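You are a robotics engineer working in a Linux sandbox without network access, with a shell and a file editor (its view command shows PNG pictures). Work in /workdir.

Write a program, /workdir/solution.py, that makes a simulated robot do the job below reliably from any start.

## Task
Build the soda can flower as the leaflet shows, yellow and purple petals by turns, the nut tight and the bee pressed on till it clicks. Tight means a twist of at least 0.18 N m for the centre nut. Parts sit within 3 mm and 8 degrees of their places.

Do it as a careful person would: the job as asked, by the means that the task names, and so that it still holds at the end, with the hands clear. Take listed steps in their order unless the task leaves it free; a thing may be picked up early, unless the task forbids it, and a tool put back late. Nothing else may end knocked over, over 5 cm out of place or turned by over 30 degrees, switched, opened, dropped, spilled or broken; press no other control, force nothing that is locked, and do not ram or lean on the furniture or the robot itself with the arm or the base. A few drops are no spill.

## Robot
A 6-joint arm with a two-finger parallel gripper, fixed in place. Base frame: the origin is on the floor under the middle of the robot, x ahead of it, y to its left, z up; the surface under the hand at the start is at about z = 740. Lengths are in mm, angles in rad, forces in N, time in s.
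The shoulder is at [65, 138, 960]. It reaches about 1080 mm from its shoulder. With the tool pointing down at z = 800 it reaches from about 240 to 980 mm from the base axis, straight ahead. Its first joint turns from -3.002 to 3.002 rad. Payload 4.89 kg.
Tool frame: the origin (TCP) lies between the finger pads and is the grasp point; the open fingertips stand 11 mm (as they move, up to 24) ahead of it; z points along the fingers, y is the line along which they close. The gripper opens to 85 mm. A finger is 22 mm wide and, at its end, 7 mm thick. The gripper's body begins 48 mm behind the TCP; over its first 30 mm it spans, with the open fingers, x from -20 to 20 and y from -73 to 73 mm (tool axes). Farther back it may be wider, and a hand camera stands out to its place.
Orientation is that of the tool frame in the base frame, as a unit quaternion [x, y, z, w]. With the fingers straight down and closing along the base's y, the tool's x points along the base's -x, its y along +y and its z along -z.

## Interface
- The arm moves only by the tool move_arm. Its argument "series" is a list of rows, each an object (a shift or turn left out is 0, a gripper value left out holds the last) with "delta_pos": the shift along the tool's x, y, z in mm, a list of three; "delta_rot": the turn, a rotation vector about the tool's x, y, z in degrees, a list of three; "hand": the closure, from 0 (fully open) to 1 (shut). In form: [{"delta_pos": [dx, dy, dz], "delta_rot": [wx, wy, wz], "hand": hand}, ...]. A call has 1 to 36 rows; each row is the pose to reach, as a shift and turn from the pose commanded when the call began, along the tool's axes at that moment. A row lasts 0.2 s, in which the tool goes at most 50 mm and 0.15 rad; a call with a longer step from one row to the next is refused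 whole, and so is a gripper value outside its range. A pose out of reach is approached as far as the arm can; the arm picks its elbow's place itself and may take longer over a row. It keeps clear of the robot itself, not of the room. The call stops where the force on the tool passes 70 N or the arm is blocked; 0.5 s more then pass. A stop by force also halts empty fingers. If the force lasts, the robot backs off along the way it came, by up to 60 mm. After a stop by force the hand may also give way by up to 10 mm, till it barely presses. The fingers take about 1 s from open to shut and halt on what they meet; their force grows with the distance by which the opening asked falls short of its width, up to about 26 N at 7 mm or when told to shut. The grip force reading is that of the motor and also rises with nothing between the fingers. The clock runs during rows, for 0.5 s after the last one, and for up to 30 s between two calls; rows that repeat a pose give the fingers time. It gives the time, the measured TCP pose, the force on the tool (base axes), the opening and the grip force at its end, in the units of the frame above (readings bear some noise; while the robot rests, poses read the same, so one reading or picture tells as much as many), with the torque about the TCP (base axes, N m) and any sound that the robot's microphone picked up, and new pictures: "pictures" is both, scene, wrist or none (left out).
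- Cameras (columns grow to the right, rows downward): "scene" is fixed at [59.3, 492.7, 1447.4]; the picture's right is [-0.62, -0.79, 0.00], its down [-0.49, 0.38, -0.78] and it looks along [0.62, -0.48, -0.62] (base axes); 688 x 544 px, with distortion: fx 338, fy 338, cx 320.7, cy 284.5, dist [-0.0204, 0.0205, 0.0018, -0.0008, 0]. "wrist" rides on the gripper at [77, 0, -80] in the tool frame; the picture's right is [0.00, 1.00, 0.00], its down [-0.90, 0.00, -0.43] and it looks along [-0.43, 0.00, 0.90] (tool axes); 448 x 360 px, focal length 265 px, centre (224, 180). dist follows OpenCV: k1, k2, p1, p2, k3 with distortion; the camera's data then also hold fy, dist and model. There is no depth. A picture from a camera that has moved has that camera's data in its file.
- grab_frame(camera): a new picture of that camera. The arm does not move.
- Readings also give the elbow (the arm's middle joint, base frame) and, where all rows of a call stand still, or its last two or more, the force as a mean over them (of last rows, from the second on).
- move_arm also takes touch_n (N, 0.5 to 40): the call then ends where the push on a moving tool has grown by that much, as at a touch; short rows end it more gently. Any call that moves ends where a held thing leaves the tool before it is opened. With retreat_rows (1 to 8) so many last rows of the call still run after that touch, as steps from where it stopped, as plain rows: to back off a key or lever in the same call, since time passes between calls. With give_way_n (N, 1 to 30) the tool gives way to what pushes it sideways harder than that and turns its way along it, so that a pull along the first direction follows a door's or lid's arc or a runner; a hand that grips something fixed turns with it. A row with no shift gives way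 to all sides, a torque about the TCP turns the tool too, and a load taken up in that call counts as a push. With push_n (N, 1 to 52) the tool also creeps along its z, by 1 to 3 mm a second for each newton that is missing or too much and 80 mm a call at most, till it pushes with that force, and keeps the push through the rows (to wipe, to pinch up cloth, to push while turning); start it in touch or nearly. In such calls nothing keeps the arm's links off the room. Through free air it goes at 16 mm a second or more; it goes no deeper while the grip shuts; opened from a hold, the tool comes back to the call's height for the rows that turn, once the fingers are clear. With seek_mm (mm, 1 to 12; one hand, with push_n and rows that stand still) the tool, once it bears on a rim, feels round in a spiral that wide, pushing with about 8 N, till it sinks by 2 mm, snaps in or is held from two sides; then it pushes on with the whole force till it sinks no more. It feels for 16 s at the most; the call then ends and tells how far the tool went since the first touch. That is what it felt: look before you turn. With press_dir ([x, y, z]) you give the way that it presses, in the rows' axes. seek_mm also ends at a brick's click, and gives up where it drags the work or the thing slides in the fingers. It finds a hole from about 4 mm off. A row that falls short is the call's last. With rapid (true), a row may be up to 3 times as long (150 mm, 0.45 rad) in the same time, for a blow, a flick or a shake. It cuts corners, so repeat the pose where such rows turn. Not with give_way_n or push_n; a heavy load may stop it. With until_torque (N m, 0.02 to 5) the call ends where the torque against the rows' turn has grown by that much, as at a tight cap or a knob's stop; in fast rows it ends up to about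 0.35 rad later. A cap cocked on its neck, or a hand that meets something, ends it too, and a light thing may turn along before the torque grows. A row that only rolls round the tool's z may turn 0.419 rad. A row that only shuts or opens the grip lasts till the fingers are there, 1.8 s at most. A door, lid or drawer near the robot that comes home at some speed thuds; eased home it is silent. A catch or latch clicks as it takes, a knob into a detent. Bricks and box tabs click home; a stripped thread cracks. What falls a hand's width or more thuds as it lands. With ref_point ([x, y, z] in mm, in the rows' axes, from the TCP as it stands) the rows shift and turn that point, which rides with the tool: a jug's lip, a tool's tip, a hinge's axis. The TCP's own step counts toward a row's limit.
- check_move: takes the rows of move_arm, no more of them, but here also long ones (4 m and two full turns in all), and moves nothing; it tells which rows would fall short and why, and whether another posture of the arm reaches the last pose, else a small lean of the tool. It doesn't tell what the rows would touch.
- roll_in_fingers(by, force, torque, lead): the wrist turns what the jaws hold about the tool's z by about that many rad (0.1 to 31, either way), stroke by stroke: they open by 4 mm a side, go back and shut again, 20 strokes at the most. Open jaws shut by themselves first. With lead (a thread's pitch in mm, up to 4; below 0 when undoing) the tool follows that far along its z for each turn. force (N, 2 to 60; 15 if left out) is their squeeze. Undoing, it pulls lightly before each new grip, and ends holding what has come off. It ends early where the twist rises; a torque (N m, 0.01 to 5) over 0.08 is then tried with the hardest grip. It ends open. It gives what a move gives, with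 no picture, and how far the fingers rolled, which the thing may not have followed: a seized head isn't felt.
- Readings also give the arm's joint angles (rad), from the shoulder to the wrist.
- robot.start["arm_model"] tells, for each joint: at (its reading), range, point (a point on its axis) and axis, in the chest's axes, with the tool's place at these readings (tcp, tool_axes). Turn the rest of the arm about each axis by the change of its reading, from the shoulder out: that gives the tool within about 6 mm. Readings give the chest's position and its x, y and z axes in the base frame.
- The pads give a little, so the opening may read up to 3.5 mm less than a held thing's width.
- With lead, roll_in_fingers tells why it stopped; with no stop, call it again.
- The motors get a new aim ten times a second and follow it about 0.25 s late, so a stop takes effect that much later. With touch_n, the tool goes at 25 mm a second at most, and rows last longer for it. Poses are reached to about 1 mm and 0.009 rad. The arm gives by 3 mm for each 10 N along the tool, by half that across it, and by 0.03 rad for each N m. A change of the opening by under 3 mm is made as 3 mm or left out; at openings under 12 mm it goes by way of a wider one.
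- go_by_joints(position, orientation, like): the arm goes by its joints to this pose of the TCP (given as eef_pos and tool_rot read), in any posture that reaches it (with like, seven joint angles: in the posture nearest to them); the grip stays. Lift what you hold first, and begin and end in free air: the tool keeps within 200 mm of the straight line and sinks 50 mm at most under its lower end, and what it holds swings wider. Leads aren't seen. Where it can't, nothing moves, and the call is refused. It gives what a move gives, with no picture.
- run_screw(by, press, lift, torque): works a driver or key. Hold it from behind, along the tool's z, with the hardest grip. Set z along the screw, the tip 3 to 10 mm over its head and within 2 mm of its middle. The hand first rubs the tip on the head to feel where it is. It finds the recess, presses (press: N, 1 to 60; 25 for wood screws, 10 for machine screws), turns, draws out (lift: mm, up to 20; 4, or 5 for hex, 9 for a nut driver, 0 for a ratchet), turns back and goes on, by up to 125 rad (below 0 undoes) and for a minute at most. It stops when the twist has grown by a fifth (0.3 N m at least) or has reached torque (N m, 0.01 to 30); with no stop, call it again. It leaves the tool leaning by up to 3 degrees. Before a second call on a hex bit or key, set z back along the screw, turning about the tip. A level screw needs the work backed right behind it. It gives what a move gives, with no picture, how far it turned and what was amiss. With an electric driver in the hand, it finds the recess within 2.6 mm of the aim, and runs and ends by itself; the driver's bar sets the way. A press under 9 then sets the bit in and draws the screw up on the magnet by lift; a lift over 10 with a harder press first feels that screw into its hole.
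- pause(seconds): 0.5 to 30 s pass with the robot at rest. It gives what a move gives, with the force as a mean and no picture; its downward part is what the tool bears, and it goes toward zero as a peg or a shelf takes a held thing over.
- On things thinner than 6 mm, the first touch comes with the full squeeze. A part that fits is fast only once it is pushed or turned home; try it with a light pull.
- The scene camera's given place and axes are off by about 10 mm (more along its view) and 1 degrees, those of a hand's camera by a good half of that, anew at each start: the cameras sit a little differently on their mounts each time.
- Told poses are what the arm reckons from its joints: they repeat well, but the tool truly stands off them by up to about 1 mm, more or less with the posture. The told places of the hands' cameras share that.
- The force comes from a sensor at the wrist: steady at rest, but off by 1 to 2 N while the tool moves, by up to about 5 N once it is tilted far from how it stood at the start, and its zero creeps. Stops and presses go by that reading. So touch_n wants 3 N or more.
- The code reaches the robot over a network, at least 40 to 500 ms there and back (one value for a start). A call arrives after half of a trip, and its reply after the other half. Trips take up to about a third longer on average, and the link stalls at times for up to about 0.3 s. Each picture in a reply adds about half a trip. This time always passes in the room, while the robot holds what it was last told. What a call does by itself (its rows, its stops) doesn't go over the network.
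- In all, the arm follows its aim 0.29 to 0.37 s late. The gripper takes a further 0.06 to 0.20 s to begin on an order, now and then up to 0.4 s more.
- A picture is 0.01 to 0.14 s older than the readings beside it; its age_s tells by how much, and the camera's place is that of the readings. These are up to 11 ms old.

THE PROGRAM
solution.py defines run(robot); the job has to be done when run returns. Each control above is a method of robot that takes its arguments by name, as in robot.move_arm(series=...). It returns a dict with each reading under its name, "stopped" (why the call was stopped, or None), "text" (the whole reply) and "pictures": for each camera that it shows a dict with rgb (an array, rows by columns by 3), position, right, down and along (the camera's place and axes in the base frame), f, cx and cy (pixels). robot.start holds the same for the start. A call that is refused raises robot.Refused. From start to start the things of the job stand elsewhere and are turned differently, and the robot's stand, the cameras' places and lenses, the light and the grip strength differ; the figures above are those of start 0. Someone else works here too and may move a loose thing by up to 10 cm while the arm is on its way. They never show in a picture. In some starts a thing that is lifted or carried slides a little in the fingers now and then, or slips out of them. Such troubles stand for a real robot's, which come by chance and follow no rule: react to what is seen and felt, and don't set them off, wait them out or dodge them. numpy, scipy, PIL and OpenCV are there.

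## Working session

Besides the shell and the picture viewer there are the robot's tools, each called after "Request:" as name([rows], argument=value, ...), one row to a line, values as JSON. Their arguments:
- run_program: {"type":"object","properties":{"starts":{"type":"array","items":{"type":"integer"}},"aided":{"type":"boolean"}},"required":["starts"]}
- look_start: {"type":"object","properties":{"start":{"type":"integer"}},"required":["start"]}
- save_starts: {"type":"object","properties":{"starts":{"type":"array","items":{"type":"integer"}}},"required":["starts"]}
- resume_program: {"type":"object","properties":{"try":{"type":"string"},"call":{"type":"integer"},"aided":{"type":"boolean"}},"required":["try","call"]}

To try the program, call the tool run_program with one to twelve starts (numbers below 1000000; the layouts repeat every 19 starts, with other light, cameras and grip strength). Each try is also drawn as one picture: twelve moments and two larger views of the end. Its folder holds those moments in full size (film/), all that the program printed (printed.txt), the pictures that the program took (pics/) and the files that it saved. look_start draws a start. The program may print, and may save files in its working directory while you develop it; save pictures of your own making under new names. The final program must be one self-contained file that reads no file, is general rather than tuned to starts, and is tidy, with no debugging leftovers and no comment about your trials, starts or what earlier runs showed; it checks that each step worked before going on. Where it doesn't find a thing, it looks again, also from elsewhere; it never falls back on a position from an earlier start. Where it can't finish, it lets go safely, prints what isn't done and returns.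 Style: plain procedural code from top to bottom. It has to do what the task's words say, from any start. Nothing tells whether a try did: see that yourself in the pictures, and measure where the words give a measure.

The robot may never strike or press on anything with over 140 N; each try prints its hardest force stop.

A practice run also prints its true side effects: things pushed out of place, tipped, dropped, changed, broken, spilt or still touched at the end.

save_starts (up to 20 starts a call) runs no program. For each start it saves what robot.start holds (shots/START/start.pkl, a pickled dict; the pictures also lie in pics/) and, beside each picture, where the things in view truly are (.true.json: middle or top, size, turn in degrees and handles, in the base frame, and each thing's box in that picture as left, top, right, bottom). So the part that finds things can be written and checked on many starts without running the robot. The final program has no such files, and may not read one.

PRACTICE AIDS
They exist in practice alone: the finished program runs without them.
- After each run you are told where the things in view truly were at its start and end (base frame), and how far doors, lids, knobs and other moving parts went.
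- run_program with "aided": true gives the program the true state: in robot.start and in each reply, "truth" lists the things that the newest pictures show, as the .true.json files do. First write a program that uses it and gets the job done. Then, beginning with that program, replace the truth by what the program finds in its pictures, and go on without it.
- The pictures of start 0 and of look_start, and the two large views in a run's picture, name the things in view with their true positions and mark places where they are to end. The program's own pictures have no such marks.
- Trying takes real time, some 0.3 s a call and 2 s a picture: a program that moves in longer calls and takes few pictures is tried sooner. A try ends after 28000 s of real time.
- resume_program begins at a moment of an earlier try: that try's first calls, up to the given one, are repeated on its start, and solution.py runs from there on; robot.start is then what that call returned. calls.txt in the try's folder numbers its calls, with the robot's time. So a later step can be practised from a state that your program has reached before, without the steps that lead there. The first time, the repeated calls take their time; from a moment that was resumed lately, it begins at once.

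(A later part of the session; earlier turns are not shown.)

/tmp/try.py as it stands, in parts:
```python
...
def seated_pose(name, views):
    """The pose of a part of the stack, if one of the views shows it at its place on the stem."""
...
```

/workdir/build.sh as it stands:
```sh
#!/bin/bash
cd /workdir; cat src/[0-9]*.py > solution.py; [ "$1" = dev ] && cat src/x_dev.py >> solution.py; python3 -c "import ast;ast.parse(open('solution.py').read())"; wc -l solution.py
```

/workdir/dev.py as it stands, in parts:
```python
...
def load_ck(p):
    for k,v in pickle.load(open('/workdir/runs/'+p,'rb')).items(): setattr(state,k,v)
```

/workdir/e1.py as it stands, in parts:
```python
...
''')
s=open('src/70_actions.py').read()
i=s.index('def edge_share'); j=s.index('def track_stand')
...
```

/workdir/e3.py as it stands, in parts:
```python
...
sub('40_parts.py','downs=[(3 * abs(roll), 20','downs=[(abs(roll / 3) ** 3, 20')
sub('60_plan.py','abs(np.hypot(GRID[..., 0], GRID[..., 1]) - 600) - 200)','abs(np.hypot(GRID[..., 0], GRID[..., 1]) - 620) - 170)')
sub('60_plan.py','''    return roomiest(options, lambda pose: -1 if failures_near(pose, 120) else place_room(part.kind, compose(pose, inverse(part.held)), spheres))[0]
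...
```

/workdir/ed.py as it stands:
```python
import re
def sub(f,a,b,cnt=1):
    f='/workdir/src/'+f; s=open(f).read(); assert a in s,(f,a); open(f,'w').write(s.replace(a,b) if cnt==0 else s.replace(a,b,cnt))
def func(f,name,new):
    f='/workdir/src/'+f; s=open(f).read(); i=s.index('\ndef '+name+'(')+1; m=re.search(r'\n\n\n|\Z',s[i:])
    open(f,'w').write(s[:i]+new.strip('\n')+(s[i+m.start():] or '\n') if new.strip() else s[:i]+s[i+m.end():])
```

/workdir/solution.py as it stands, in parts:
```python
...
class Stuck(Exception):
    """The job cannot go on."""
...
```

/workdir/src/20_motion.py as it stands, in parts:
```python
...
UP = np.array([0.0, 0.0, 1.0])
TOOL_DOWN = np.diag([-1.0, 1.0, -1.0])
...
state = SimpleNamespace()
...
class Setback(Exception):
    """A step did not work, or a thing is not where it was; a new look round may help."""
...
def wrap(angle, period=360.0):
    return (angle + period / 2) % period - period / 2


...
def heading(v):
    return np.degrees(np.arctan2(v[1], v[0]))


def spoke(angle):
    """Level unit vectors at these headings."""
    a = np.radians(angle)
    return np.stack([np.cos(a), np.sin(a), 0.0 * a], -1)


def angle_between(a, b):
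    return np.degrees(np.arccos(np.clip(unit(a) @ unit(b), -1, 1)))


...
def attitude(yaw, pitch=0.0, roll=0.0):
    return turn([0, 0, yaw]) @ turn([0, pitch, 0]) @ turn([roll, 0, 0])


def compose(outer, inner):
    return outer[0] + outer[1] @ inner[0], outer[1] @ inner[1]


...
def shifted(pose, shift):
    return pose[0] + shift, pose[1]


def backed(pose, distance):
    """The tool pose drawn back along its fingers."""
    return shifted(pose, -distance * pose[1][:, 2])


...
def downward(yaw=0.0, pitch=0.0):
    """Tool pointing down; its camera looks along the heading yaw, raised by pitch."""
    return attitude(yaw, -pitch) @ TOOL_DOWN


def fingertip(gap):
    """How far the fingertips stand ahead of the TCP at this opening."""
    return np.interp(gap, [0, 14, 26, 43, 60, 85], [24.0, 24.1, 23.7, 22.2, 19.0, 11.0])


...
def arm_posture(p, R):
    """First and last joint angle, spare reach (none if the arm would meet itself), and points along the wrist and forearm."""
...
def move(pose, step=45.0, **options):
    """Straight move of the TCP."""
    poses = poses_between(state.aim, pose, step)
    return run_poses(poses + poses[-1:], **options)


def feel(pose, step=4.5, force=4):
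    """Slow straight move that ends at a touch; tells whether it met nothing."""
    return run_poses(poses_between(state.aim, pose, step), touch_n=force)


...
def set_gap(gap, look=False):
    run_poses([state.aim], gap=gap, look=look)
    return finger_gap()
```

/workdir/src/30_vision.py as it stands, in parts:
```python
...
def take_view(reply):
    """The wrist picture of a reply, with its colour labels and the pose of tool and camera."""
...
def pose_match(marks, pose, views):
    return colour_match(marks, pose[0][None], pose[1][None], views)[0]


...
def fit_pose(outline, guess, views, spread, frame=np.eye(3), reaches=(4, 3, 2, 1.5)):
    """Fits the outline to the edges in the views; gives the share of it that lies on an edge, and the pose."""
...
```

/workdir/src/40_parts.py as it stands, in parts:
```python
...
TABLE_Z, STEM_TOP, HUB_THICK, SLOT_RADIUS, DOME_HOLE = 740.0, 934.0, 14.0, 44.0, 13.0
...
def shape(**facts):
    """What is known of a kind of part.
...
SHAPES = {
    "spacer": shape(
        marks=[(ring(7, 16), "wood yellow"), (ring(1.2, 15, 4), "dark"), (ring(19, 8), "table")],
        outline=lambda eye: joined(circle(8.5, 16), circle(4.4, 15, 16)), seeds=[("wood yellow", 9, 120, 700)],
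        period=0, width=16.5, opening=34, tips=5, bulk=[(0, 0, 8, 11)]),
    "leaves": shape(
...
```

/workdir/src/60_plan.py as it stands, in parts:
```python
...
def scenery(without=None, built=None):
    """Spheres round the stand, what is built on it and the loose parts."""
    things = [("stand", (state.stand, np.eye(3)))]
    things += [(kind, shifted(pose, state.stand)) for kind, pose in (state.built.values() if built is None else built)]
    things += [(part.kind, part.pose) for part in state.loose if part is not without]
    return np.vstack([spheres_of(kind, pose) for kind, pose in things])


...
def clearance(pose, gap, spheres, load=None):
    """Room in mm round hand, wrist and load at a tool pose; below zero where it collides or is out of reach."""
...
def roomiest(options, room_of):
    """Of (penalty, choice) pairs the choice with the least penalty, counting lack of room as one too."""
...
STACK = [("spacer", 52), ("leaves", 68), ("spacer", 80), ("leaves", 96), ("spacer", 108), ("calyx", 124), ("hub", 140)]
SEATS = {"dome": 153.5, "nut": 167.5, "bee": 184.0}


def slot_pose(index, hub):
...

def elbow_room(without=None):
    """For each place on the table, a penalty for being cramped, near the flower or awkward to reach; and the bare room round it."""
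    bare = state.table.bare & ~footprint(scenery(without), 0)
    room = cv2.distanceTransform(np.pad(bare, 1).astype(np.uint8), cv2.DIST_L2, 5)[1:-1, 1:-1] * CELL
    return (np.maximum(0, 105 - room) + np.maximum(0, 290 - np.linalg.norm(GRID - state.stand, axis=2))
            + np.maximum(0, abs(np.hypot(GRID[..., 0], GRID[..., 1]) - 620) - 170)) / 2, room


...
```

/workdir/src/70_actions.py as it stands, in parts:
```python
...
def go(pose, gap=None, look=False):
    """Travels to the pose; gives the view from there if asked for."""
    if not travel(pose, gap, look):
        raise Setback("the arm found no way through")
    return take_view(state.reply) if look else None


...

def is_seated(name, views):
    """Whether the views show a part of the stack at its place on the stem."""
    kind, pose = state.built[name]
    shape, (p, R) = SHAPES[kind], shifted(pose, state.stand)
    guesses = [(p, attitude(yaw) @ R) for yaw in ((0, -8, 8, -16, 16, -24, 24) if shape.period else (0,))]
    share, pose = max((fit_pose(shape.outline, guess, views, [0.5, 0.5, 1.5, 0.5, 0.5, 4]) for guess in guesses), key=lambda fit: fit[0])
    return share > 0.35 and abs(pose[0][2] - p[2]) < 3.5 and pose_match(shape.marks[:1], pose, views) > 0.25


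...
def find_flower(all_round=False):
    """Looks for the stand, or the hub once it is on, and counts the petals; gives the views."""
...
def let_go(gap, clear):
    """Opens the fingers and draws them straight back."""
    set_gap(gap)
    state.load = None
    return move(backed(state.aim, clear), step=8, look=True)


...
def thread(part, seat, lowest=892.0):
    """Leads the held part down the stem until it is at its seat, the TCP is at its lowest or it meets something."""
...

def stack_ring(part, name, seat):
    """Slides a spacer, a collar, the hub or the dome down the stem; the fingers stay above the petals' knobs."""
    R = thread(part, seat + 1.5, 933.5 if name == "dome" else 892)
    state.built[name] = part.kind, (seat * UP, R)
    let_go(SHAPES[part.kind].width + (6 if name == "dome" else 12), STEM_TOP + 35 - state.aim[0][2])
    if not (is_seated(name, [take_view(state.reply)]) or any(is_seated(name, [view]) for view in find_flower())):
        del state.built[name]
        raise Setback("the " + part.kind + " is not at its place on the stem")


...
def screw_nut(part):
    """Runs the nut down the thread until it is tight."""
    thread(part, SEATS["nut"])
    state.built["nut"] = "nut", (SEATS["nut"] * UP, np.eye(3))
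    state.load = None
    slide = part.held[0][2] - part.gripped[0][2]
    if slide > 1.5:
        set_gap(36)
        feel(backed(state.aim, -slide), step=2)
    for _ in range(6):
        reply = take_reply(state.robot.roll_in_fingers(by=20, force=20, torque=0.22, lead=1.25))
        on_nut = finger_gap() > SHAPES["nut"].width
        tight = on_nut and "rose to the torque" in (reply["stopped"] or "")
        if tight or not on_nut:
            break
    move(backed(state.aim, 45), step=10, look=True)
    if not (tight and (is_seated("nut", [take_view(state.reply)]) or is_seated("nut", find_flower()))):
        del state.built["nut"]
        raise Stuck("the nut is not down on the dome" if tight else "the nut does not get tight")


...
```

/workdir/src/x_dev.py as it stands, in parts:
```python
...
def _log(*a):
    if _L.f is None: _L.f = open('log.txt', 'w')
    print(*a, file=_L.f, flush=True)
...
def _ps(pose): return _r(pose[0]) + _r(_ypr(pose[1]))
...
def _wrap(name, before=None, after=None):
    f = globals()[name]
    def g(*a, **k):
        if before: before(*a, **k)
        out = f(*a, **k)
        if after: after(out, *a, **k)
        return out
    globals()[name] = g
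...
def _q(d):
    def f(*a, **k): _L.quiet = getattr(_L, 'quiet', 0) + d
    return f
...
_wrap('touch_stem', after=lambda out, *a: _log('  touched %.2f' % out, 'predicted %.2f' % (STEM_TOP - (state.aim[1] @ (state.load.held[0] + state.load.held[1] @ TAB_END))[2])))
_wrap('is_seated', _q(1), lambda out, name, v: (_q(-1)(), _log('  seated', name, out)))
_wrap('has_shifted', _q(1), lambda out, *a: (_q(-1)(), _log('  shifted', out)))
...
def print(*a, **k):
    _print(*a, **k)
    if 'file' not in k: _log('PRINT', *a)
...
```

```bash
cd /workdir && python3 - <<'E'
from ed import sub, func
func('70_actions.py','is_seated','''def seated_pose(name, views):
    """The pose of a part of the stack, if the views show it at its place on the stem."""
    kind, pose = state.built[name]
    shape, (p, R) = SHAPES[kind], shifted(pose, state.stand)
    guesses = [(p, attitude(yaw) @ R) for yaw in range(-88, 89, 8) if abs(yaw) <= shape.period / 2 + 6]
    share, pose = max((fit_pose(shape.outline, guess, views, [0.5, 0.5, 1.5, 0.5, 0.5, 4]) for guess in guesses), key=lambda fit: fit[0])
    return pose if share > 0.35 and abs(pose[0][2] - p[2]) < 3.5 and pose_match(shape.marks[:1], pose, views) > 0.25 else None
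''')
func('70_actions.py','stack_ring','''def swing_leaves(name, pose):
    """Brings a collar that has turned on its way down back into line; the fingers close loosely round one leaf."""
    seat = state.built[name][1][0]
    for _ in range(7):
        yaw = heading(pose[1][:, 0])
        error = wrap(state.axis - yaw, 180)
        state.built[name] = "leaves", (seat, attitude(yaw))
        tool = abs(error) > 4 and choose_straddle((state.stand + seat, attitude(yaw + np.clip(error, -16, 16))))
        if not tool:
            return
        go(backed(tool, 140), 70)
        if feel(tool):
            set_gap(LEAF_GAP)
            set_gap(50)
        move(backed(state.aim, 140), step=12)
        pose = seated_pose(name, find_flower())
        if not pose:
            return


def stack_ring(part, name, seat):
    """Slides a spacer, a collar, the hub or the dome down the stem; the fingers stay above the petals' knobs."""
    R = thread(part, seat + 1.5, 933.5 if name == "dome" else 892)
    state.built[name] = part.kind, (seat * UP, R)
    let_go(SHAPES[part.kind].width + (6 if name == "dome" else 12), STEM_TOP + 35 - state.aim[0][2])
    pose = seated_pose(name, [take_view(state.reply)]) or next(filter(None, (seated_pose(name, [view]) for view in find_flower())), None)
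    if not pose:
        del state.built[name]
        raise Setback("the " + part.kind + " is not at its place on the stem")
    if part.kind == "leaves":
        swing_leaves(name, pose)
''')
sub('70_actions.py','''(is_seated("nut", [take_view(state.reply)]) or is_seated("nut", find_flower()))''','''(seated_pose("nut", [take_view(state.reply)]) or seated_pose("nut", find_flower()))''')
sub('60_plan.py','''def elbow_room(''','''def choose_straddle(collar):
    """The best tool pose that has one leaf of a collar on the stem between its open fingers."""
    options, spheres = [], scenery()
    for end in (0, 180):
        for lean in (0, 10, 20, 30, 40):
            tips = 42 * spoke(end) + (2 + 11 * np.sin(np.radians(lean))) * UP
            for R in (attitude(end, lean) @ downward(yaw) for yaw in (0, 180)):
                tool = compose(collar, (tips - fingertip(LEAF_GAP) * R[:, 2], R))
                options.append((lean / 3 + abs(arm_posture(*tool)[1]) / 60, tool))
    return roomiest(options, lambda tool: min(clearance(backed(tool, distance), 70, spheres) for distance in range(0, 141, 20)))[0]


def elbow_room(''')
sub('60_plan.py','''SEATS = {"dome": 153.5, "nut": 167.5, "bee": 184.0}
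''','''SEATS = {"dome": 153.5, "nut": 167.5, "bee": 184.0}
LEAF_GAP = 31.5
''')
sub('x_dev.py',"""_wrap('is_seated', _q(1), lambda out, name, v: (_q(-1)(), _log('  seated', name, out)))""","""_wrap('seated_pose', _q(1), lambda out, name, v: (_q(-1)(), _log('  seated', name, out and _ps(out), 'axis %.1f' % state.axis)))
_wrap('choose_straddle', after=lambda out, c: _log('  straddle', _ps(c), out and _ps((out[0], out[1] @ TOOL_DOWN))))""")
E
cat > t152.py <<'E'
from dev import *
for d in sorted(glob.glob('runs/069_start*')+glob.glob('runs/068_start*')):
    out=[]
    for l in open(d+'/log.txt'):
        if l.startswith('STEP') and l.split()[1] in ('spacer80','spacer108'):
            load_ck(d[5:]+'/ck%03d.pkl'%int(l.split('#')[1]))
            z=68 if l.split()[1]=='spacer80' else 96
            t=choose_straddle((state.stand+z*UP,attitude(state.axis)))
            out.append('none' if t is None else 'lean %.0f yaw %.0f dx %.0f room %.1f'%(angle_between(t[1][:,2],-UP),heading((t[1]@TOOL_DOWN)[:,0]),(t[0]-state.stand)[0],min(clearance(backed(t,k),70,scenery()) for k in range(0,141,20))))
    print(d[5:],state.stand.round(),out)
E
python3 t152.py
```

```text
068_start76 [642.  -9. 740.] ['lean 20 yaw 4 dx -50 room 28.2', 'lean 0 yaw 4 dx 42 room 11.6']
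068_start77 [755.  23. 740.] ['lean 20 yaw 9 dx -49 room 28.2', 'lean 0 yaw 9 dx 41 room 11.6']
068_start78 [ 769. -178.  740.] ['lean 20 yaw -7 dx -50 room 28.2', 'lean 0 yaw -7 dx 42 room 11.6']
068_start79 [693. -50. 740.] ['lean 20 yaw 1 dx -50 room 28.2', 'lean 0 yaw 1 dx 42 room 11.6']
068_start80 [ 691. -144.  740.] ['lean 20 yaw -7 dx -50 room 28.2', 'lean 0 yaw -7 dx 42 room 11.6']
068_start81 [746. -54. 740.] ['lean 20 yaw 2 dx -50 room 28.2', 'lean 0 yaw 2 dx 42 room 11.6']
068_start82 [ 646. -179.  740.] ['lean 20 yaw -12 dx -49 room 28.2', 'lean 0 yaw -12 dx 41 room 11.6']
068_start83 [ 660. -135.  740.] ['lean 20 yaw -7 dx -50 room 28.2', 'lean 0 yaw -7 dx 42 room 11.6']
068_start84 [ 655. -152.  740.] ['lean 20 yaw -9 dx -49 room 28.2', 'lean 0 yaw -9 dx 42 room 11.6']
068_start85 [ 589. -205.  740.] ['lean 20 yaw -17 dx -48 room 28.2', 'lean 0 yaw -17 dx 40 room 11.6']
068_start86 [ 854. -117.  740.] ['lean 20 yaw -0 dx -50 room 28.2', 'lean 0 yaw -0 dx 42 room 11.6']
068_start87 [474. -98. 740.] ['lean 20 yaw 167 dx 49 room 28.2', 'lean 0 yaw -13 dx 41 room 11.6']
069_start88 [810. -28. 740.] ['lean 20 yaw 8 dx -49 room 28.2', 'lean 0 yaw 8 dx 42 room 11.6']
069_start89 [591. -91. 740.] ['lean 20 yaw -6 dx -50 room 28.2', 'lean 0 yaw -6 dx 42 room 11.6']
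069_start90 [644. -33. 740.] ['lean 20 yaw 2 dx -50 room 28.2', 'lean 0 yaw 2 dx 42 room 11.6']
069_start91 [767. -92. 740.] ['lean 20 yaw -0 dx -50 room 28.2', 'lean 0 yaw -0 dx 42 room 11.6']
069_start92 [ 618. -228.  740.] ['lean 20 yaw -17 dx -48 room 28.2', 'lean 0 yaw -17 dx 40 room 11.6']
069_start93 [ 761. -117.  740.] ['lean 20 yaw -2 dx -50 room 28.2', 'lean 0 yaw -2 dx 42 room 11.6']
069_start94 [625. -19. 740.] ['lean 20 yaw 5 dx -50 room 28.2', 'lean 0 yaw 5 dx 42 room 11.6']
069_start95 [642.  -9. 740.] ['lean 20 yaw 4 dx -50 room 28.2', 'lean 0 yaw 4 dx 42 room 11.6']
069_start96 [755.  24. 740.] ['lean 20 yaw 9 dx -49 room 28.2', 'lean 0 yaw 9 dx 41 room 11.6']
069_start97 [ 770. -178.  740.] ['lean 20 yaw -7 dx -50 room 28.2', 'lean 0 yaw -7 dx 42 room 11.6']
069_start98 [693. -50. 740.] ['lean 20 yaw 1 dx -50 room 28.2', 'lean 0 yaw 1 dx 42 room 11.6']
069_start99 [ 691. -144.  740.] ['lean 20 yaw -7 dx -50 room 28.2', 'lean 0 yaw -7 dx 42 room 11.6']
```

```bash
cd /workdir && python3 - <<'E'
from ed import sub
sub('60_plan.py',"        for lean in (0, 10, 20, 30, 40):\n            tips = 42","        for lean in (20, 30, 40):\n            tips = 42")
E
cat > src/x_exp16.py <<'E'

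_pf, _do = places_for, do_step
def places_for(kind):
    out = _pf(kind)
    if kind == 'leaves':
        k = int(abs(state.stand[0]) // 20) + 3 * len(state.built)
        off = (12, -14, 22, -9, 35, -24, 7)[k % 7]
        out = [(n, (p, attitude(off) @ R)) for n, (p, R) in out]
    return out
def do_step(name, kind):
    if len(state.built) >= 4: raise Stuck('enough; axis %.1f' % state.axis)
    _do(name, kind)
E
./build.sh dev && cat src/x_exp16.py >> solution.py
```

```text
2242 solution.py
```

Request:
run_program(starts=[0,1,2,4,9,10,11,15,16,18], aided=true)

```text
start 0: the program ran to its end; ended at 496 s after 200 calls; force stops 0; side effects: none; picture: runs/076_start0/film.png
truly, at the start (base frame, mm): stem stand middle [643.0, -8.0, 837.0], turned 180.0 degrees; bamboo spacer middle [499.0, -87.0, 748.0], turned 174.0 degrees; collar with leaves middle [671.0, -193.0, 747.0], turned 175.0 degrees; bamboo spacer middle [621.0, -293.0, 748.0], turned -22.0 degrees; collar with leaves middle [786.0, -262.0, 747.0], turned -2.0 degrees; bamboo spacer middle [648.0, -128.0, 748.0], turned -71.0 degrees; five-pointed calyx middle [726.0, -428.0, 748.0], turned -70.0 degrees; slotted hub middle [498.0, -240.0, 753.0], turned -83.0 degrees; can bottom dome middle [488.0, -353.0, 748.0], turned 68.0 degrees; yellow petal middle [484.0, 287.0, 761.0], turned 16.0 degrees; yellow petal middle [495.0, 246.0, 761.0], turned 16.0 degrees; yellow petal middle [506.0, 206.0, 761.0], turned 16.0 degrees; yellow petal middle [518.0, 165.0, 761.0], turned 16.0 degrees; yellow petal middle [529.0, 125.0, 761.0], turned 16.0 degrees; purple petal middle [862.0, 261.0, 743.0], turned -27.0 degrees; purple petal middle [679.0, 247.0, 761.0], turned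 0.0 degrees
truly, at the end (base frame, mm): stem stand middle [643.0, -9.0, 837.0], turned 180.0 degrees; bamboo spacer middle [642.0, -9.0, 828.0], turned -171.0 degrees; collar with leaves middle [642.0, -9.0, 815.0], turned -172.0 degrees; bamboo spacer middle [621.0, -293.0, 748.0], turned -22.0 degrees; collar with leaves middle [642.0, -9.0, 843.0], turned 7.0 degrees; five-pointed calyx middle [726.0, -428.0, 748.0], turned -70.0 degrees; slotted hub middle [498.0, -240.0, 753.0], turned -83.0 degrees; can bottom dome middle [488.0, -353.0, 748.0], turned 68.0 degrees; yellow petal middle [484.0, 287.0, 761.0], turned 16.0 degrees; yellow petal middle [495.0, 246.0, 761.0], turned 16.0 degrees; yellow petal middle [506.0, 206.0, 761.0], turned 16.0 degrees; yellow petal middle [518.0, 165.0, 761.0], turned 16.0 degrees; yellow petal middle [529.0, 125.0, 761.0], turned 16.0 degrees; purple petal middle [862.0, 261.0, 743.0], turned -27.0 degrees; purple petal middle [679.0, 247.0, 761.0], turned 0.0 degrees; purple petal middle [679.0, 205.0, 761.0], turned 0.0 degrees
Setback: the spacer is not where it was
Stopped because enough; axis 3.8
Not done: spacer, calyx, hub, yellow, yellow, yellow, yellow, yellow, purple, purple, purple, purple, purple, dome, nut, bee
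calls 200 time 496.0

start 1: the program ran to its end; ended at 798 s after 301 calls; force stops 0; side effects: none; picture: runs/076_start1/film.png
truly, at the start (base frame, mm): stem stand middle [757.0, 24.0, 837.0], turned -44.0 degrees; bamboo spacer middle [787.0, -355.0, 748.0], turned -134.0 degrees; collar with leaves middle [830.0, -212.0, 747.0], turned -102.0 degrees; bamboo spacer middle [627.0, -75.0, 748.0], turned -7.0 degrees; collar with leaves middle [843.0, -377.0, 747.0], turned 82.0 degrees; bamboo spacer middle [520.0, -80.0, 748.0], turned 44.0 degrees; five-pointed calyx middle [992.0, -243.0, 748.0], turned 144.0 degrees; slotted hub middle [682.0, -197.0, 753.0], turned 86.0 degrees; can bottom dome middle [695.0, -339.0, 748.0], turned -79.0 degrees; yellow petal middle [640.0, 404.0, 754.0], turned -154.0 degrees; yellow petal middle [512.0, 327.0, 743.0], turned -158.0 degrees; yellow petal middle [654.0, 305.0, 761.0], turned 0.0 degrees; yellow petal middle [654.0, 263.0, 761.0], turned 0.0 degrees; yellow petal middle [542.0, 172.0, 743.0], turned 158.0 degrees; purple petal middle [812.0, 340.0, 761.0], turned -4.0 degrees; purple petal middle [809.0, 298.0, 761.0], turned -4.0 degrees
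truly, at the end (base frame, mm): stem stand middle [757.0, 24.0, 837.0], turned -44.0 degrees; bamboo spacer middle [757.0, 24.0, 828.0], turned -127.0 degrees; collar with leaves middle [758.0, 24.0, 815.0], turned 5.0 degrees; bamboo spacer middle [757.0, 23.0, 800.0], turned 19.0 degrees; collar with leaves middle [758.0, 23.0, 843.0], turned 10.0 degrees; bamboo spacer middle [558.0, -356.0, 748.0], turned -108.0 degrees; five-pointed calyx middle [992.0, -243.0, 748.0], turned 144.0 degrees; slotted hub middle [682.0, -197.0, 753.0], turned 86.0 degrees; can bottom dome middle [695.0, -339.0, 748.0], turned -79.0 degrees; yellow petal middle [640.0, 404.0, 754.0], turned -154.0 degrees; yellow petal middle [512.0, 327.0, 743.0], turned -158.0 degrees; yellow petal middle [654.0, 305.0, 761.0], turned 0.0 degrees; yellow petal middle [654.0, 263.0, 761.0], turned 0.0 degrees; yellow petal middle [542.0, 172.0, 743.0], turned 158.0 degrees; purple petal middle [812.0, 340.0, 761.0], turned -4.0 degrees; purple petal middle [809.0, 298.0, 761.0], turned -4.0 degrees
Setback: the purple slipped out of the fingers
Setback: the spacer is not where it was
Setback: the spacer slipped out of the fingers
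Stopped because enough; axis 9.0
Not done: spacer, calyx, hub, yellow, yellow, yellow, yellow, yellow, purple, purple, purple, purple, purple, dome, nut, bee
calls 301 time 797.9

start 2: the program ran to its end; ended at 451 s after 177 calls; force stops 0; side effects: none; picture: runs/076_start2/film.png
truly, at the start (base frame, mm): stem stand middle [771.0, -178.0, 837.0], turned -82.0 degrees; bamboo spacer middle [863.0, -432.0, 748.0], turned 68.0 degrees; collar with leaves middle [888.0, -79.0, 747.0], turned -99.0 degrees; bamboo spacer middle [838.0, -315.0, 748.0], turned -13.0 degrees; collar with leaves middle [912.0, -382.0, 747.0], turned -82.0 degrees; bamboo spacer middle [773.0, -316.0, 748.0], turned 135.0 degrees; five-pointed calyx middle [858.0, -569.0, 748.0], turned 60.0 degrees; slotted hub middle [746.0, -416.0, 753.0], turned -103.0 degrees; can bottom dome middle [549.0, -221.0, 748.0], turned 59.0 degrees; yellow petal middle [568.0, 217.0, 743.0], turned -178.0 degrees; yellow petal middle [704.0, 147.0, 761.0], turned 0.0 degrees; yellow petal middle [485.0, 71.0, 743.0], turned -166.0 degrees; yellow petal middle [704.0, 63.0, 761.0], turned 0.0 degrees; yellow petal middle [553.0, -103.0, 743.0], turned 179.0 degrees; purple petal middle [812.0, 219.0, 757.0], turned -25.0 degrees; purple petal middle [852.0, 169.0, 761.0], turned -1.0 degrees
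truly, at the end (base frame, mm): stem stand middle [771.0, -178.0, 837.0], turned -82.0 degrees; bamboo spacer middle [863.0, -432.0, 748.0], turned 68.0 degrees; collar with leaves middle [772.0, -178.0, 815.0], turned -4.0 degrees; bamboo spacer middle [771.0, -178.0, 828.0], turned -6.0 degrees; collar with leaves middle [772.0, -179.0, 843.0], turned -8.0 degrees; bamboo spacer middle [770.0, -178.0, 800.0], turned 91.0 degrees; five-pointed calyx middle [858.0, -569.0, 748.0], turned 60.0 degrees; slotted hub middle [746.0, -416.0, 753.0], turned -103.0 degrees; can bottom dome middle [549.0, -221.0, 748.0], turned 59.0 degrees; yellow petal middle [568.0, 217.0, 743.0], turned -178.0 degrees; yellow petal middle [704.0, 147.0, 761.0], turned 0.0 degrees; yellow petal middle [485.0, 71.0, 743.0], turned -166.0 degrees; yellow petal middle [704.0, 63.0, 761.0], turned 0.0 degrees; yellow petal middle [553.0, -103.0, 743.0], turned 179.0 degrees; purple petal middle [812.0, 219.0, 757.0], turned -25.0 degrees; purple petal middle [852.0, 169.0, 761.0], turned -1.0 degrees
Stopped because enough; axis -6.7
Not done: spacer, calyx, hub, yellow, yellow, yellow, yellow, yellow, purple, purple, purple, purple, purple, dome, nut, bee
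calls 177 time 451.2

start 4: the program ran to its end; ended at 334 s after 128 calls; force stops 0; side effects: none; picture: runs/076_start4/film.png
truly, at the start (base frame, mm): stem stand middle [693.0, -144.0, 837.0], turned 83.0 degrees; bamboo spacer middle [532.0, -134.0, 748.0], turned -162.0 degrees; collar with leaves middle [301.0, -270.0, 747.0], turned 49.0 degrees; bamboo spacer middle [524.0, -38.0, 748.0], turned 160.0 degrees; collar with leaves middle [642.0, -391.0, 747.0], turned 92.0 degrees; bamboo spacer middle [485.0, -20.0, 748.0], turned 130.0 degrees; five-pointed calyx middle [779.0, -450.0, 748.0], turned -16.0 degrees; slotted hub middle [536.0, -324.0, 753.0], turned 83.0 degrees; can bottom dome middle [538.0, -476.0, 748.0], turned -124.0 degrees; yellow petal middle [572.0, 230.0, 761.0], turned -2.0 degrees; yellow petal middle [571.0, 188.0, 761.0], turned -2.0 degrees; yellow petal middle [569.0, 146.0, 761.0], turned -2.0 degrees; yellow petal middle [463.0, 79.0, 743.0], turned -109.0 degrees; yellow petal middle [567.0, 62.0, 761.0], turned -2.0 degrees; purple petal middle [761.0, 248.0, 743.0], turned 4.0 degrees; purple petal middle [679.0, 197.0, 761.0], turned 0.0 degrees
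truly, at the end (base frame, mm): stem stand middle [693.0, -144.0, 837.0], turned 83.0 degrees; bamboo spacer middle [692.0, -144.0, 800.0], turned -130.0 degrees; collar with leaves middle [692.0, -143.0, 843.0], turned 170.0 degrees; bamboo spacer middle [692.0, -144.0, 828.0], turned 171.0 degrees; collar with leaves middle [692.0, -144.0, 815.0], turned 177.0 degrees; bamboo spacer middle [485.0, -20.0, 748.0], turned 130.0 degrees; five-pointed calyx middle [779.0, -450.0, 748.0], turned -16.0 degrees; slotted hub middle [563.0, -234.0, 753.0], turned 78.0 degrees; can bottom dome middle [538.0, -476.0, 748.0], turned -124.0 degrees; yellow petal middle [572.0, 230.0, 761.0], turned -2.0 degrees; yellow petal middle [571.0, 188.0, 761.0], turned -2.0 degrees; yellow petal middle [569.0, 146.0, 761.0], turned -2.0 degrees; yellow petal middle [463.0, 79.0, 743.0], turned -109.0 degrees; yellow petal middle [567.0, 62.0, 761.0], turned -2.0 degrees; purple petal middle [761.0, 248.0, 743.0], turned 4.0 degrees; purple petal middle [679.0, 197.0, 761.0], turned 0.0 degrees
Stopped because enough; axis -6.8
Not done: spacer, calyx, hub, yellow, yellow, yellow, yellow, yellow, purple, purple, purple, purple, purple, dome, nut, bee
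calls 128 time 334.1

start 9: the program ran to its end; ended at 419 s after 152 calls; force stops 0; side effects: none; picture: runs/076_start9/film.png
truly, at the start (base frame, mm): stem stand middle [591.0, -205.0, 837.0], turned -31.0 degrees; bamboo spacer middle [431.0, -93.0, 748.0], turned 140.0 degrees; collar with leaves middle [635.0, -538.0, 747.0], turned 92.0 degrees; bamboo spacer middle [683.0, -450.0, 748.0], turned 3.0 degrees; collar with leaves middle [867.0, -348.0, 747.0], turned -86.0 degrees; bamboo spacer middle [734.0, -286.0, 748.0], turned -168.0 degrees; five-pointed calyx middle [830.0, -490.0, 748.0], turned 101.0 degrees; slotted hub middle [594.0, -372.0, 753.0], turned -92.0 degrees; can bottom dome middle [545.0, -526.0, 748.0], turned 78.0 degrees; yellow petal middle [537.0, 210.0, 754.0], turned -94.0 degrees; yellow petal middle [367.0, 153.0, 743.0], turned 84.0 degrees; yellow petal middle [554.0, 105.0, 761.0], turned 0.0 degrees; yellow petal middle [417.0, 41.0, 743.0], turned -47.0 degrees; yellow petal middle [554.0, 21.0, 761.0], turned 0.0 degrees; purple petal middle [672.0, 202.0, 761.0], turned -3.0 degrees; purple petal middle [670.0, 160.0, 761.0], turned -3.0 degrees
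truly, at the end (base frame, mm): stem stand middle [591.0, -205.0, 837.0], turned -31.0 degrees; bamboo spacer middle [590.0, -205.0, 828.0], turned 126.0 degrees; collar with leaves middle [590.0, -205.0, 815.0], turned 167.0 degrees; bamboo spacer middle [683.0, -450.0, 748.0], turned 3.0 degrees; collar with leaves middle [591.0, -205.0, 843.0], turned -17.0 degrees; bamboo spacer middle [590.0, -205.0, 800.0], turned -157.0 degrees; five-pointed calyx middle [830.0, -490.0, 748.0], turned 101.0 degrees; slotted hub middle [594.0, -372.0, 753.0], turned -92.0 degrees; can bottom dome middle [545.0, -526.0, 748.0], turned 78.0 degrees; yellow petal middle [397.0, -532.0, 743.0], turned -56.0 degrees; yellow petal middle [367.0, 153.0, 743.0], turned 84.0 degrees; yellow petal middle [554.0, 105.0, 761.0], turned 0.0 degrees; yellow petal middle [417.0, 41.0, 743.0], turned -47.0 degrees; yellow petal middle [554.0, 21.0, 761.0], turned 0.0 degrees; purple petal middle [672.0, 202.0, 761.0], turned -3.0 degrees; purple petal middle [670.0, 160.0, 761.0], turned -3.0 degrees
Stopped because enough; axis -16.8
Not done: spacer, calyx, hub, yellow, yellow, yellow, yellow, yellow, purple, purple, purple, purple, purple, dome, nut, bee
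calls 152 time 418.6

start 10: the program ran to its end; ended at 337 s after 141 calls; force stops 0; side effects: none; picture: runs/076_start10/film.png
truly, at the start (base frame, mm): stem stand middle [855.0, -119.0, 837.0], turned 174.0 degrees; bamboo spacer middle [763.0, 23.0, 748.0], turned -35.0 degrees; collar with leaves middle [708.0, -49.0, 747.0], turned 93.0 degrees; bamboo spacer middle [707.0, -515.0, 748.0], turned -165.0 degrees; collar with leaves middle [903.0, -406.0, 747.0], turned -92.0 degrees; bamboo spacer middle [498.0, -480.0, 748.0], turned 149.0 degrees; five-pointed calyx middle [711.0, -201.0, 748.0], turned -19.0 degrees; slotted hub middle [701.0, -329.0, 753.0], turned -102.0 degrees; can bottom dome middle [776.0, -571.0, 748.0], turned 11.0 degrees; yellow petal middle [704.0, 227.0, 761.0], turned 2.0 degrees; yellow petal middle [706.0, 185.0, 761.0], turned 2.0 degrees; yellow petal middle [573.0, 174.0, 743.0], turned 56.0 degrees; yellow petal middle [708.0, 101.0, 761.0], turned 2.0 degrees; yellow petal middle [587.0, -11.0, 743.0], turned 126.0 degrees; purple petal middle [876.0, 233.0, 761.0], turned -20.0 degrees; purple petal middle [862.0, 193.0, 761.0], turned -20.0 degrees
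truly, at the end (base frame, mm): stem stand middle [855.0, -119.0, 837.0], turned 174.0 degrees; collar with leaves middle [854.0, -120.0, 815.0], turned 177.0 degrees; bamboo spacer middle [854.0, -119.0, 828.0], turned -145.0 degrees; collar with leaves middle [855.0, -119.0, 843.0], turned 4.0 degrees; bamboo spacer middle [498.0, -480.0, 748.0], turned 149.0 degrees; five-pointed calyx middle [711.0, -201.0, 748.0], turned -19.0 degrees; slotted hub middle [701.0, -329.0, 753.0], turned -102.0 degrees; can bottom dome middle [776.0, -571.0, 748.0], turned 11.0 degrees; yellow petal middle [704.0, 227.0, 761.0], turned 2.0 degrees; yellow petal middle [706.0, 185.0, 761.0], turned 2.0 degrees; yellow petal middle [573.0, 174.0, 743.0], turned 56.0 degrees; yellow petal middle [708.0, 101.0, 761.0], turned 2.0 degrees; yellow petal middle [587.0, -11.0, 743.0], turned 126.0 degrees; purple petal middle [876.0, 233.0, 761.0], turned -20.0 degrees; purple petal middle [862.0, 193.0, 761.0], turned -20.0 degrees; purple petal middle [847.0, 154.0, 761.0], turned -20.0 degrees
Stopped because enough; axis -0.1
Not done: spacer, calyx, hub, yellow, yellow, yellow, yellow, yellow, purple, purple, purple, purple, purple, dome, nut, bee
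calls 141 time 336.8

start 11: the program ran to its end; ended at 515 s after 196 calls; force stops 0; side effects: none; picture: runs/076_start11/film.png
truly, at the start (base frame, mm): stem stand middle [476.0, -98.0, 837.0], turned -86.0 degrees; bamboo spacer middle [523.0, -305.0, 748.0], turned 121.0 degrees; collar with leaves middle [751.0, -436.0, 747.0], turned 118.0 degrees; bamboo spacer middle [504.0, -420.0, 748.0], turned 87.0 degrees; collar with leaves middle [669.0, -110.0, 747.0], turned 94.0 degrees; bamboo spacer middle [603.0, -252.0, 748.0], turned -10.0 degrees; five-pointed calyx middle [708.0, -564.0, 748.0], turned -95.0 degrees; slotted hub middle [374.0, -452.0, 753.0], turned -83.0 degrees; can bottom dome middle [718.0, -254.0, 748.0], turned 142.0 degrees; yellow petal middle [529.0, 250.0, 743.0], turned -170.0 degrees; yellow petal middle [580.0, 141.0, 761.0], turned -15.0 degrees; yellow petal middle [569.0, 100.0, 761.0], turned -15.0 degrees; yellow petal middle [371.0, 145.0, 743.0], turned 51.0 degrees; yellow petal middle [546.0, 19.0, 761.0], turned -15.0 degrees; purple petal middle [690.0, 266.0, 754.0], turned 180.0 degrees; purple petal middle [706.0, 204.0, 761.0], turned 6.0 degrees
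truly, at the end (base frame, mm): stem stand middle [476.0, -98.0, 837.0], turned -86.0 degrees; bamboo spacer middle [475.0, -98.0, 828.0], turned 106.0 degrees; collar with leaves middle [475.0, -98.0, 843.0], turned 168.0 degrees; bamboo spacer middle [504.0, -420.0, 748.0], turned 87.0 degrees; collar with leaves middle [475.0, -98.0, 815.0], turned 164.0 degrees; bamboo spacer middle [475.0, -98.0, 800.0], turned 2.0 degrees; five-pointed calyx middle [708.0, -564.0, 748.0], turned -95.0 degrees; slotted hub middle [374.0, -452.0, 753.0], turned -83.0 degrees; can bottom dome middle [718.0, -254.0, 748.0], turned 142.0 degrees; yellow petal middle [529.0, 250.0, 743.0], turned -170.0 degrees; yellow petal middle [580.0, 141.0, 761.0], turned -15.0 degrees; yellow petal middle [569.0, 100.0, 761.0], turned -15.0 degrees; yellow petal middle [371.0, 145.0, 743.0], turned 51.0 degrees; yellow petal middle [609.0, -405.0, 743.0], turned -39.0 degrees; purple petal middle [442.0, 235.0, 743.0], turned 16.0 degrees; purple petal middle [706.0, 204.0, 761.0], turned 6.0 degrees
Setback: the leaves is not where it was
Stopped because enough; axis -13.5
Not done: spacer, calyx, hub, yellow, yellow, yellow, yellow, yellow, purple, purple, purple, purple, purple, dome, nut, bee
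calls 196 time 514.6

start 15: the program ran to its end; ended at 352 s after 132 calls; force stops 0; side effects: none; picture: runs/076_start15/film.png
truly, at the start (base frame, mm): stem stand middle [769.0, -92.0, 837.0], turned 162.0 degrees; bamboo spacer middle [563.0, -534.0, 748.0], turned -121.0 degrees; collar with leaves middle [604.0, -272.0, 747.0], turned -85.0 degrees; bamboo spacer middle [654.0, -349.0, 748.0], turned 44.0 degrees; collar with leaves middle [813.0, -238.0, 747.0], turned 178.0 degrees; bamboo spacer middle [571.0, -64.0, 748.0], turned 6.0 degrees; five-pointed calyx middle [795.0, -489.0, 748.0], turned -149.0 degrees; slotted hub middle [742.0, -333.0, 753.0], turned -97.0 degrees; can bottom dome middle [410.0, -308.0, 748.0], turned 30.0 degrees; yellow petal middle [446.0, 119.0, 743.0], turned 18.0 degrees; yellow petal middle [654.0, 197.0, 761.0], turned 0.0 degrees; yellow petal middle [654.0, 155.0, 761.0], turned 0.0 degrees; yellow petal middle [654.0, 113.0, 761.0], turned 0.0 degrees; yellow petal middle [654.0, 71.0, 761.0], turned 0.0 degrees; purple petal middle [799.0, 224.0, 761.0], turned -13.0 degrees; purple petal middle [790.0, 183.0, 761.0], turned -13.0 degrees
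truly, at the end (base frame, mm): stem stand middle [769.0, -92.0, 837.0], turned 162.0 degrees; collar with leaves middle [769.0, -93.0, 843.0], turned -3.0 degrees; bamboo spacer middle [768.0, -92.0, 828.0], turned 51.0 degrees; collar with leaves middle [768.0, -92.0, 815.0], turned 176.0 degrees; bamboo spacer middle [768.0, -92.0, 800.0], turned 19.0 degrees; five-pointed calyx middle [795.0, -489.0, 748.0], turned -149.0 degrees; slotted hub middle [742.0, -333.0, 753.0], turned -97.0 degrees; can bottom dome middle [410.0, -308.0, 748.0], turned 30.0 degrees; yellow petal middle [446.0, 119.0, 743.0], turned 18.0 degrees; yellow petal middle [654.0, 197.0, 761.0], turned 0.0 degrees; yellow petal middle [654.0, 155.0, 761.0], turned 0.0 degrees; yellow petal middle [654.0, 113.0, 761.0], turned 0.0 degrees; yellow petal middle [654.0, 71.0, 761.0], turned 0.0 degrees; purple petal middle [799.0, 224.0, 761.0], turned -13.0 degrees; purple petal middle [790.0, 183.0, 761.0], turned -13.0 degrees; purple petal middle [780.0, 142.0, 761.0], turned -13.0 degrees
Stopped because enough; axis -0.2
Not done: spacer, calyx, hub, yellow, yellow, yellow, yellow, yellow, purple, purple, purple, purple, purple, dome, nut, bee
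calls 132 time 352.3

start 16: the program ran to its end; ended at 385 s after 147 calls; force stops 0; side effects: none; picture: runs/076_start16/film.png
truly, at the start (base frame, mm): stem stand middle [619.0, -229.0, 837.0], turned -86.0 degrees; bamboo spacer middle [468.0, -155.0, 748.0], turned 30.0 degrees; collar with leaves middle [924.0, -341.0, 747.0], turned -113.0 degrees; bamboo spacer middle [697.0, -491.0, 748.0], turned 121.0 degrees; collar with leaves middle [769.0, -311.0, 747.0], turned -89.0 degrees; bamboo spacer middle [762.0, -210.0, 748.0], turned -1.0 degrees; five-pointed calyx middle [808.0, -503.0, 748.0], turned 121.0 degrees; slotted hub middle [664.0, -393.0, 753.0], turned 168.0 degrees; can bottom dome middle [521.0, -510.0, 748.0], turned 128.0 degrees; yellow petal middle [608.0, 189.0, 761.0], turned 0.0 degrees; yellow petal middle [607.0, 147.0, 761.0], turned 0.0 degrees; yellow petal middle [452.0, 149.0, 743.0], turned 59.0 degrees; yellow petal middle [607.0, 63.0, 761.0], turned 0.0 degrees; yellow petal middle [442.0, -8.0, 743.0], turned 151.0 degrees; purple petal middle [728.0, 156.0, 761.0], turned -1.0 degrees; purple petal middle [728.0, 114.0, 761.0], turned -1.0 degrees
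truly, at the end (base frame, mm): stem stand middle [619.0, -228.0, 837.0], turned -86.0 degrees; bamboo spacer middle [618.0, -228.0, 828.0], turned 44.0 degrees; collar with leaves middle [618.0, -228.0, 843.0], turned 163.0 degrees; bamboo spacer middle [697.0, -491.0, 748.0], turned 121.0 degrees; collar with leaves middle [619.0, -228.0, 815.0], turned -14.0 degrees; bamboo spacer middle [618.0, -228.0, 800.0], turned -10.0 degrees; five-pointed calyx middle [808.0, -503.0, 748.0], turned 121.0 degrees; slotted hub middle [664.0, -393.0, 753.0], turned 168.0 degrees; can bottom dome middle [521.0, -510.0, 748.0], turned 128.0 degrees; yellow petal middle [608.0, 189.0, 761.0], turned 0.0 degrees; yellow petal middle [607.0, 147.0, 761.0], turned 0.0 degrees; yellow petal middle [452.0, 149.0, 743.0], turned 59.0 degrees; yellow petal middle [607.0, 63.0, 761.0], turned 0.0 degrees; yellow petal middle [442.0, -8.0, 743.0], turned 151.0 degrees; purple petal middle [728.0, 156.0, 761.0], turned -1.0 degrees; purple petal middle [728.0, 114.0, 761.0], turned -1.0 degrees
Stopped because enough; axis -17.2
Not done: spacer, calyx, hub, yellow, yellow, yellow, yellow, yellow, purple, purple, purple, purple, purple, dome, nut, bee
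calls 147 time 385.4

start 18: the program ran to its end; ended at 670 s after 225 calls; force stops 0; side effects: none; picture: runs/076_start18/film.png
truly, at the start (base frame, mm): stem stand middle [717.0, -10.0, 837.0], turned -90.0 degrees; bamboo spacer middle [737.0, -353.0, 748.0], turned -72.0 degrees; collar with leaves middle [727.0, -466.0, 747.0], turned 33.0 degrees; bamboo spacer middle [634.0, 103.0, 748.0], turned -46.0 degrees; collar with leaves middle [844.0, -161.0, 747.0], turned 74.0 degrees; bamboo spacer middle [786.0, -289.0, 748.0], turned -62.0 degrees; five-pointed calyx middle [952.0, -188.0, 748.0], turned 100.0 degrees; slotted hub middle [619.0, -331.0, 753.0], turned -105.0 degrees; can bottom dome middle [456.0, -61.0, 748.0], turned -125.0 degrees; yellow petal middle [593.0, 348.0, 752.0], turned -27.0 degrees; yellow petal middle [657.0, 292.0, 761.0], turned 3.0 degrees; yellow petal middle [659.0, 250.0, 761.0], turned 3.0 degrees; yellow petal middle [661.0, 208.0, 761.0], turned 3.0 degrees; yellow petal middle [558.0, 219.0, 743.0], turned 63.0 degrees; purple petal middle [783.0, 372.0, 754.0], turned 137.0 degrees; purple petal middle [799.0, 313.0, 761.0], turned 5.0 degrees
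truly, at the end (base frame, mm): stem stand middle [717.0, -10.0, 837.0], turned -90.0 degrees; bamboo spacer middle [737.0, -353.0, 748.0], turned -72.0 degrees; collar with leaves middle [716.0, -10.0, 843.0], turned 8.0 degrees; bamboo spacer middle [716.0, -9.0, 800.0], turned -58.0 degrees; collar with leaves middle [716.0, -9.0, 815.0], turned -178.0 degrees; bamboo spacer middle [717.0, -10.0, 828.0], turned -33.0 degrees; five-pointed calyx middle [952.0, -188.0, 748.0], turned 100.0 degrees; slotted hub middle [619.0, -331.0, 753.0], turned -105.0 degrees; can bottom dome middle [456.0, -61.0, 748.0], turned -125.0 degrees; yellow petal middle [593.0, 348.0, 752.0], turned -27.0 degrees; yellow petal middle [657.0, 292.0, 761.0], turned 3.0 degrees; yellow petal middle [659.0, 250.0, 761.0], turned 3.0 degrees; yellow petal middle [661.0, 208.0, 761.0], turned 3.0 degrees; yellow petal middle [558.0, 219.0, 743.0], turned 63.0 degrees; purple petal middle [441.0, 280.0, 743.0], turned 35.0 degrees; purple petal middle [799.0, 313.0, 761.0], turned 5.0 degrees
Setback: the bee is not where it was
Stopped because enough; axis 5.4
Not done: spacer, calyx, hub, yellow, yellow, yellow, yellow, yellow, purple, purple, purple, purple, purple, dome, nut, bee
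calls 225 time 669.5
```

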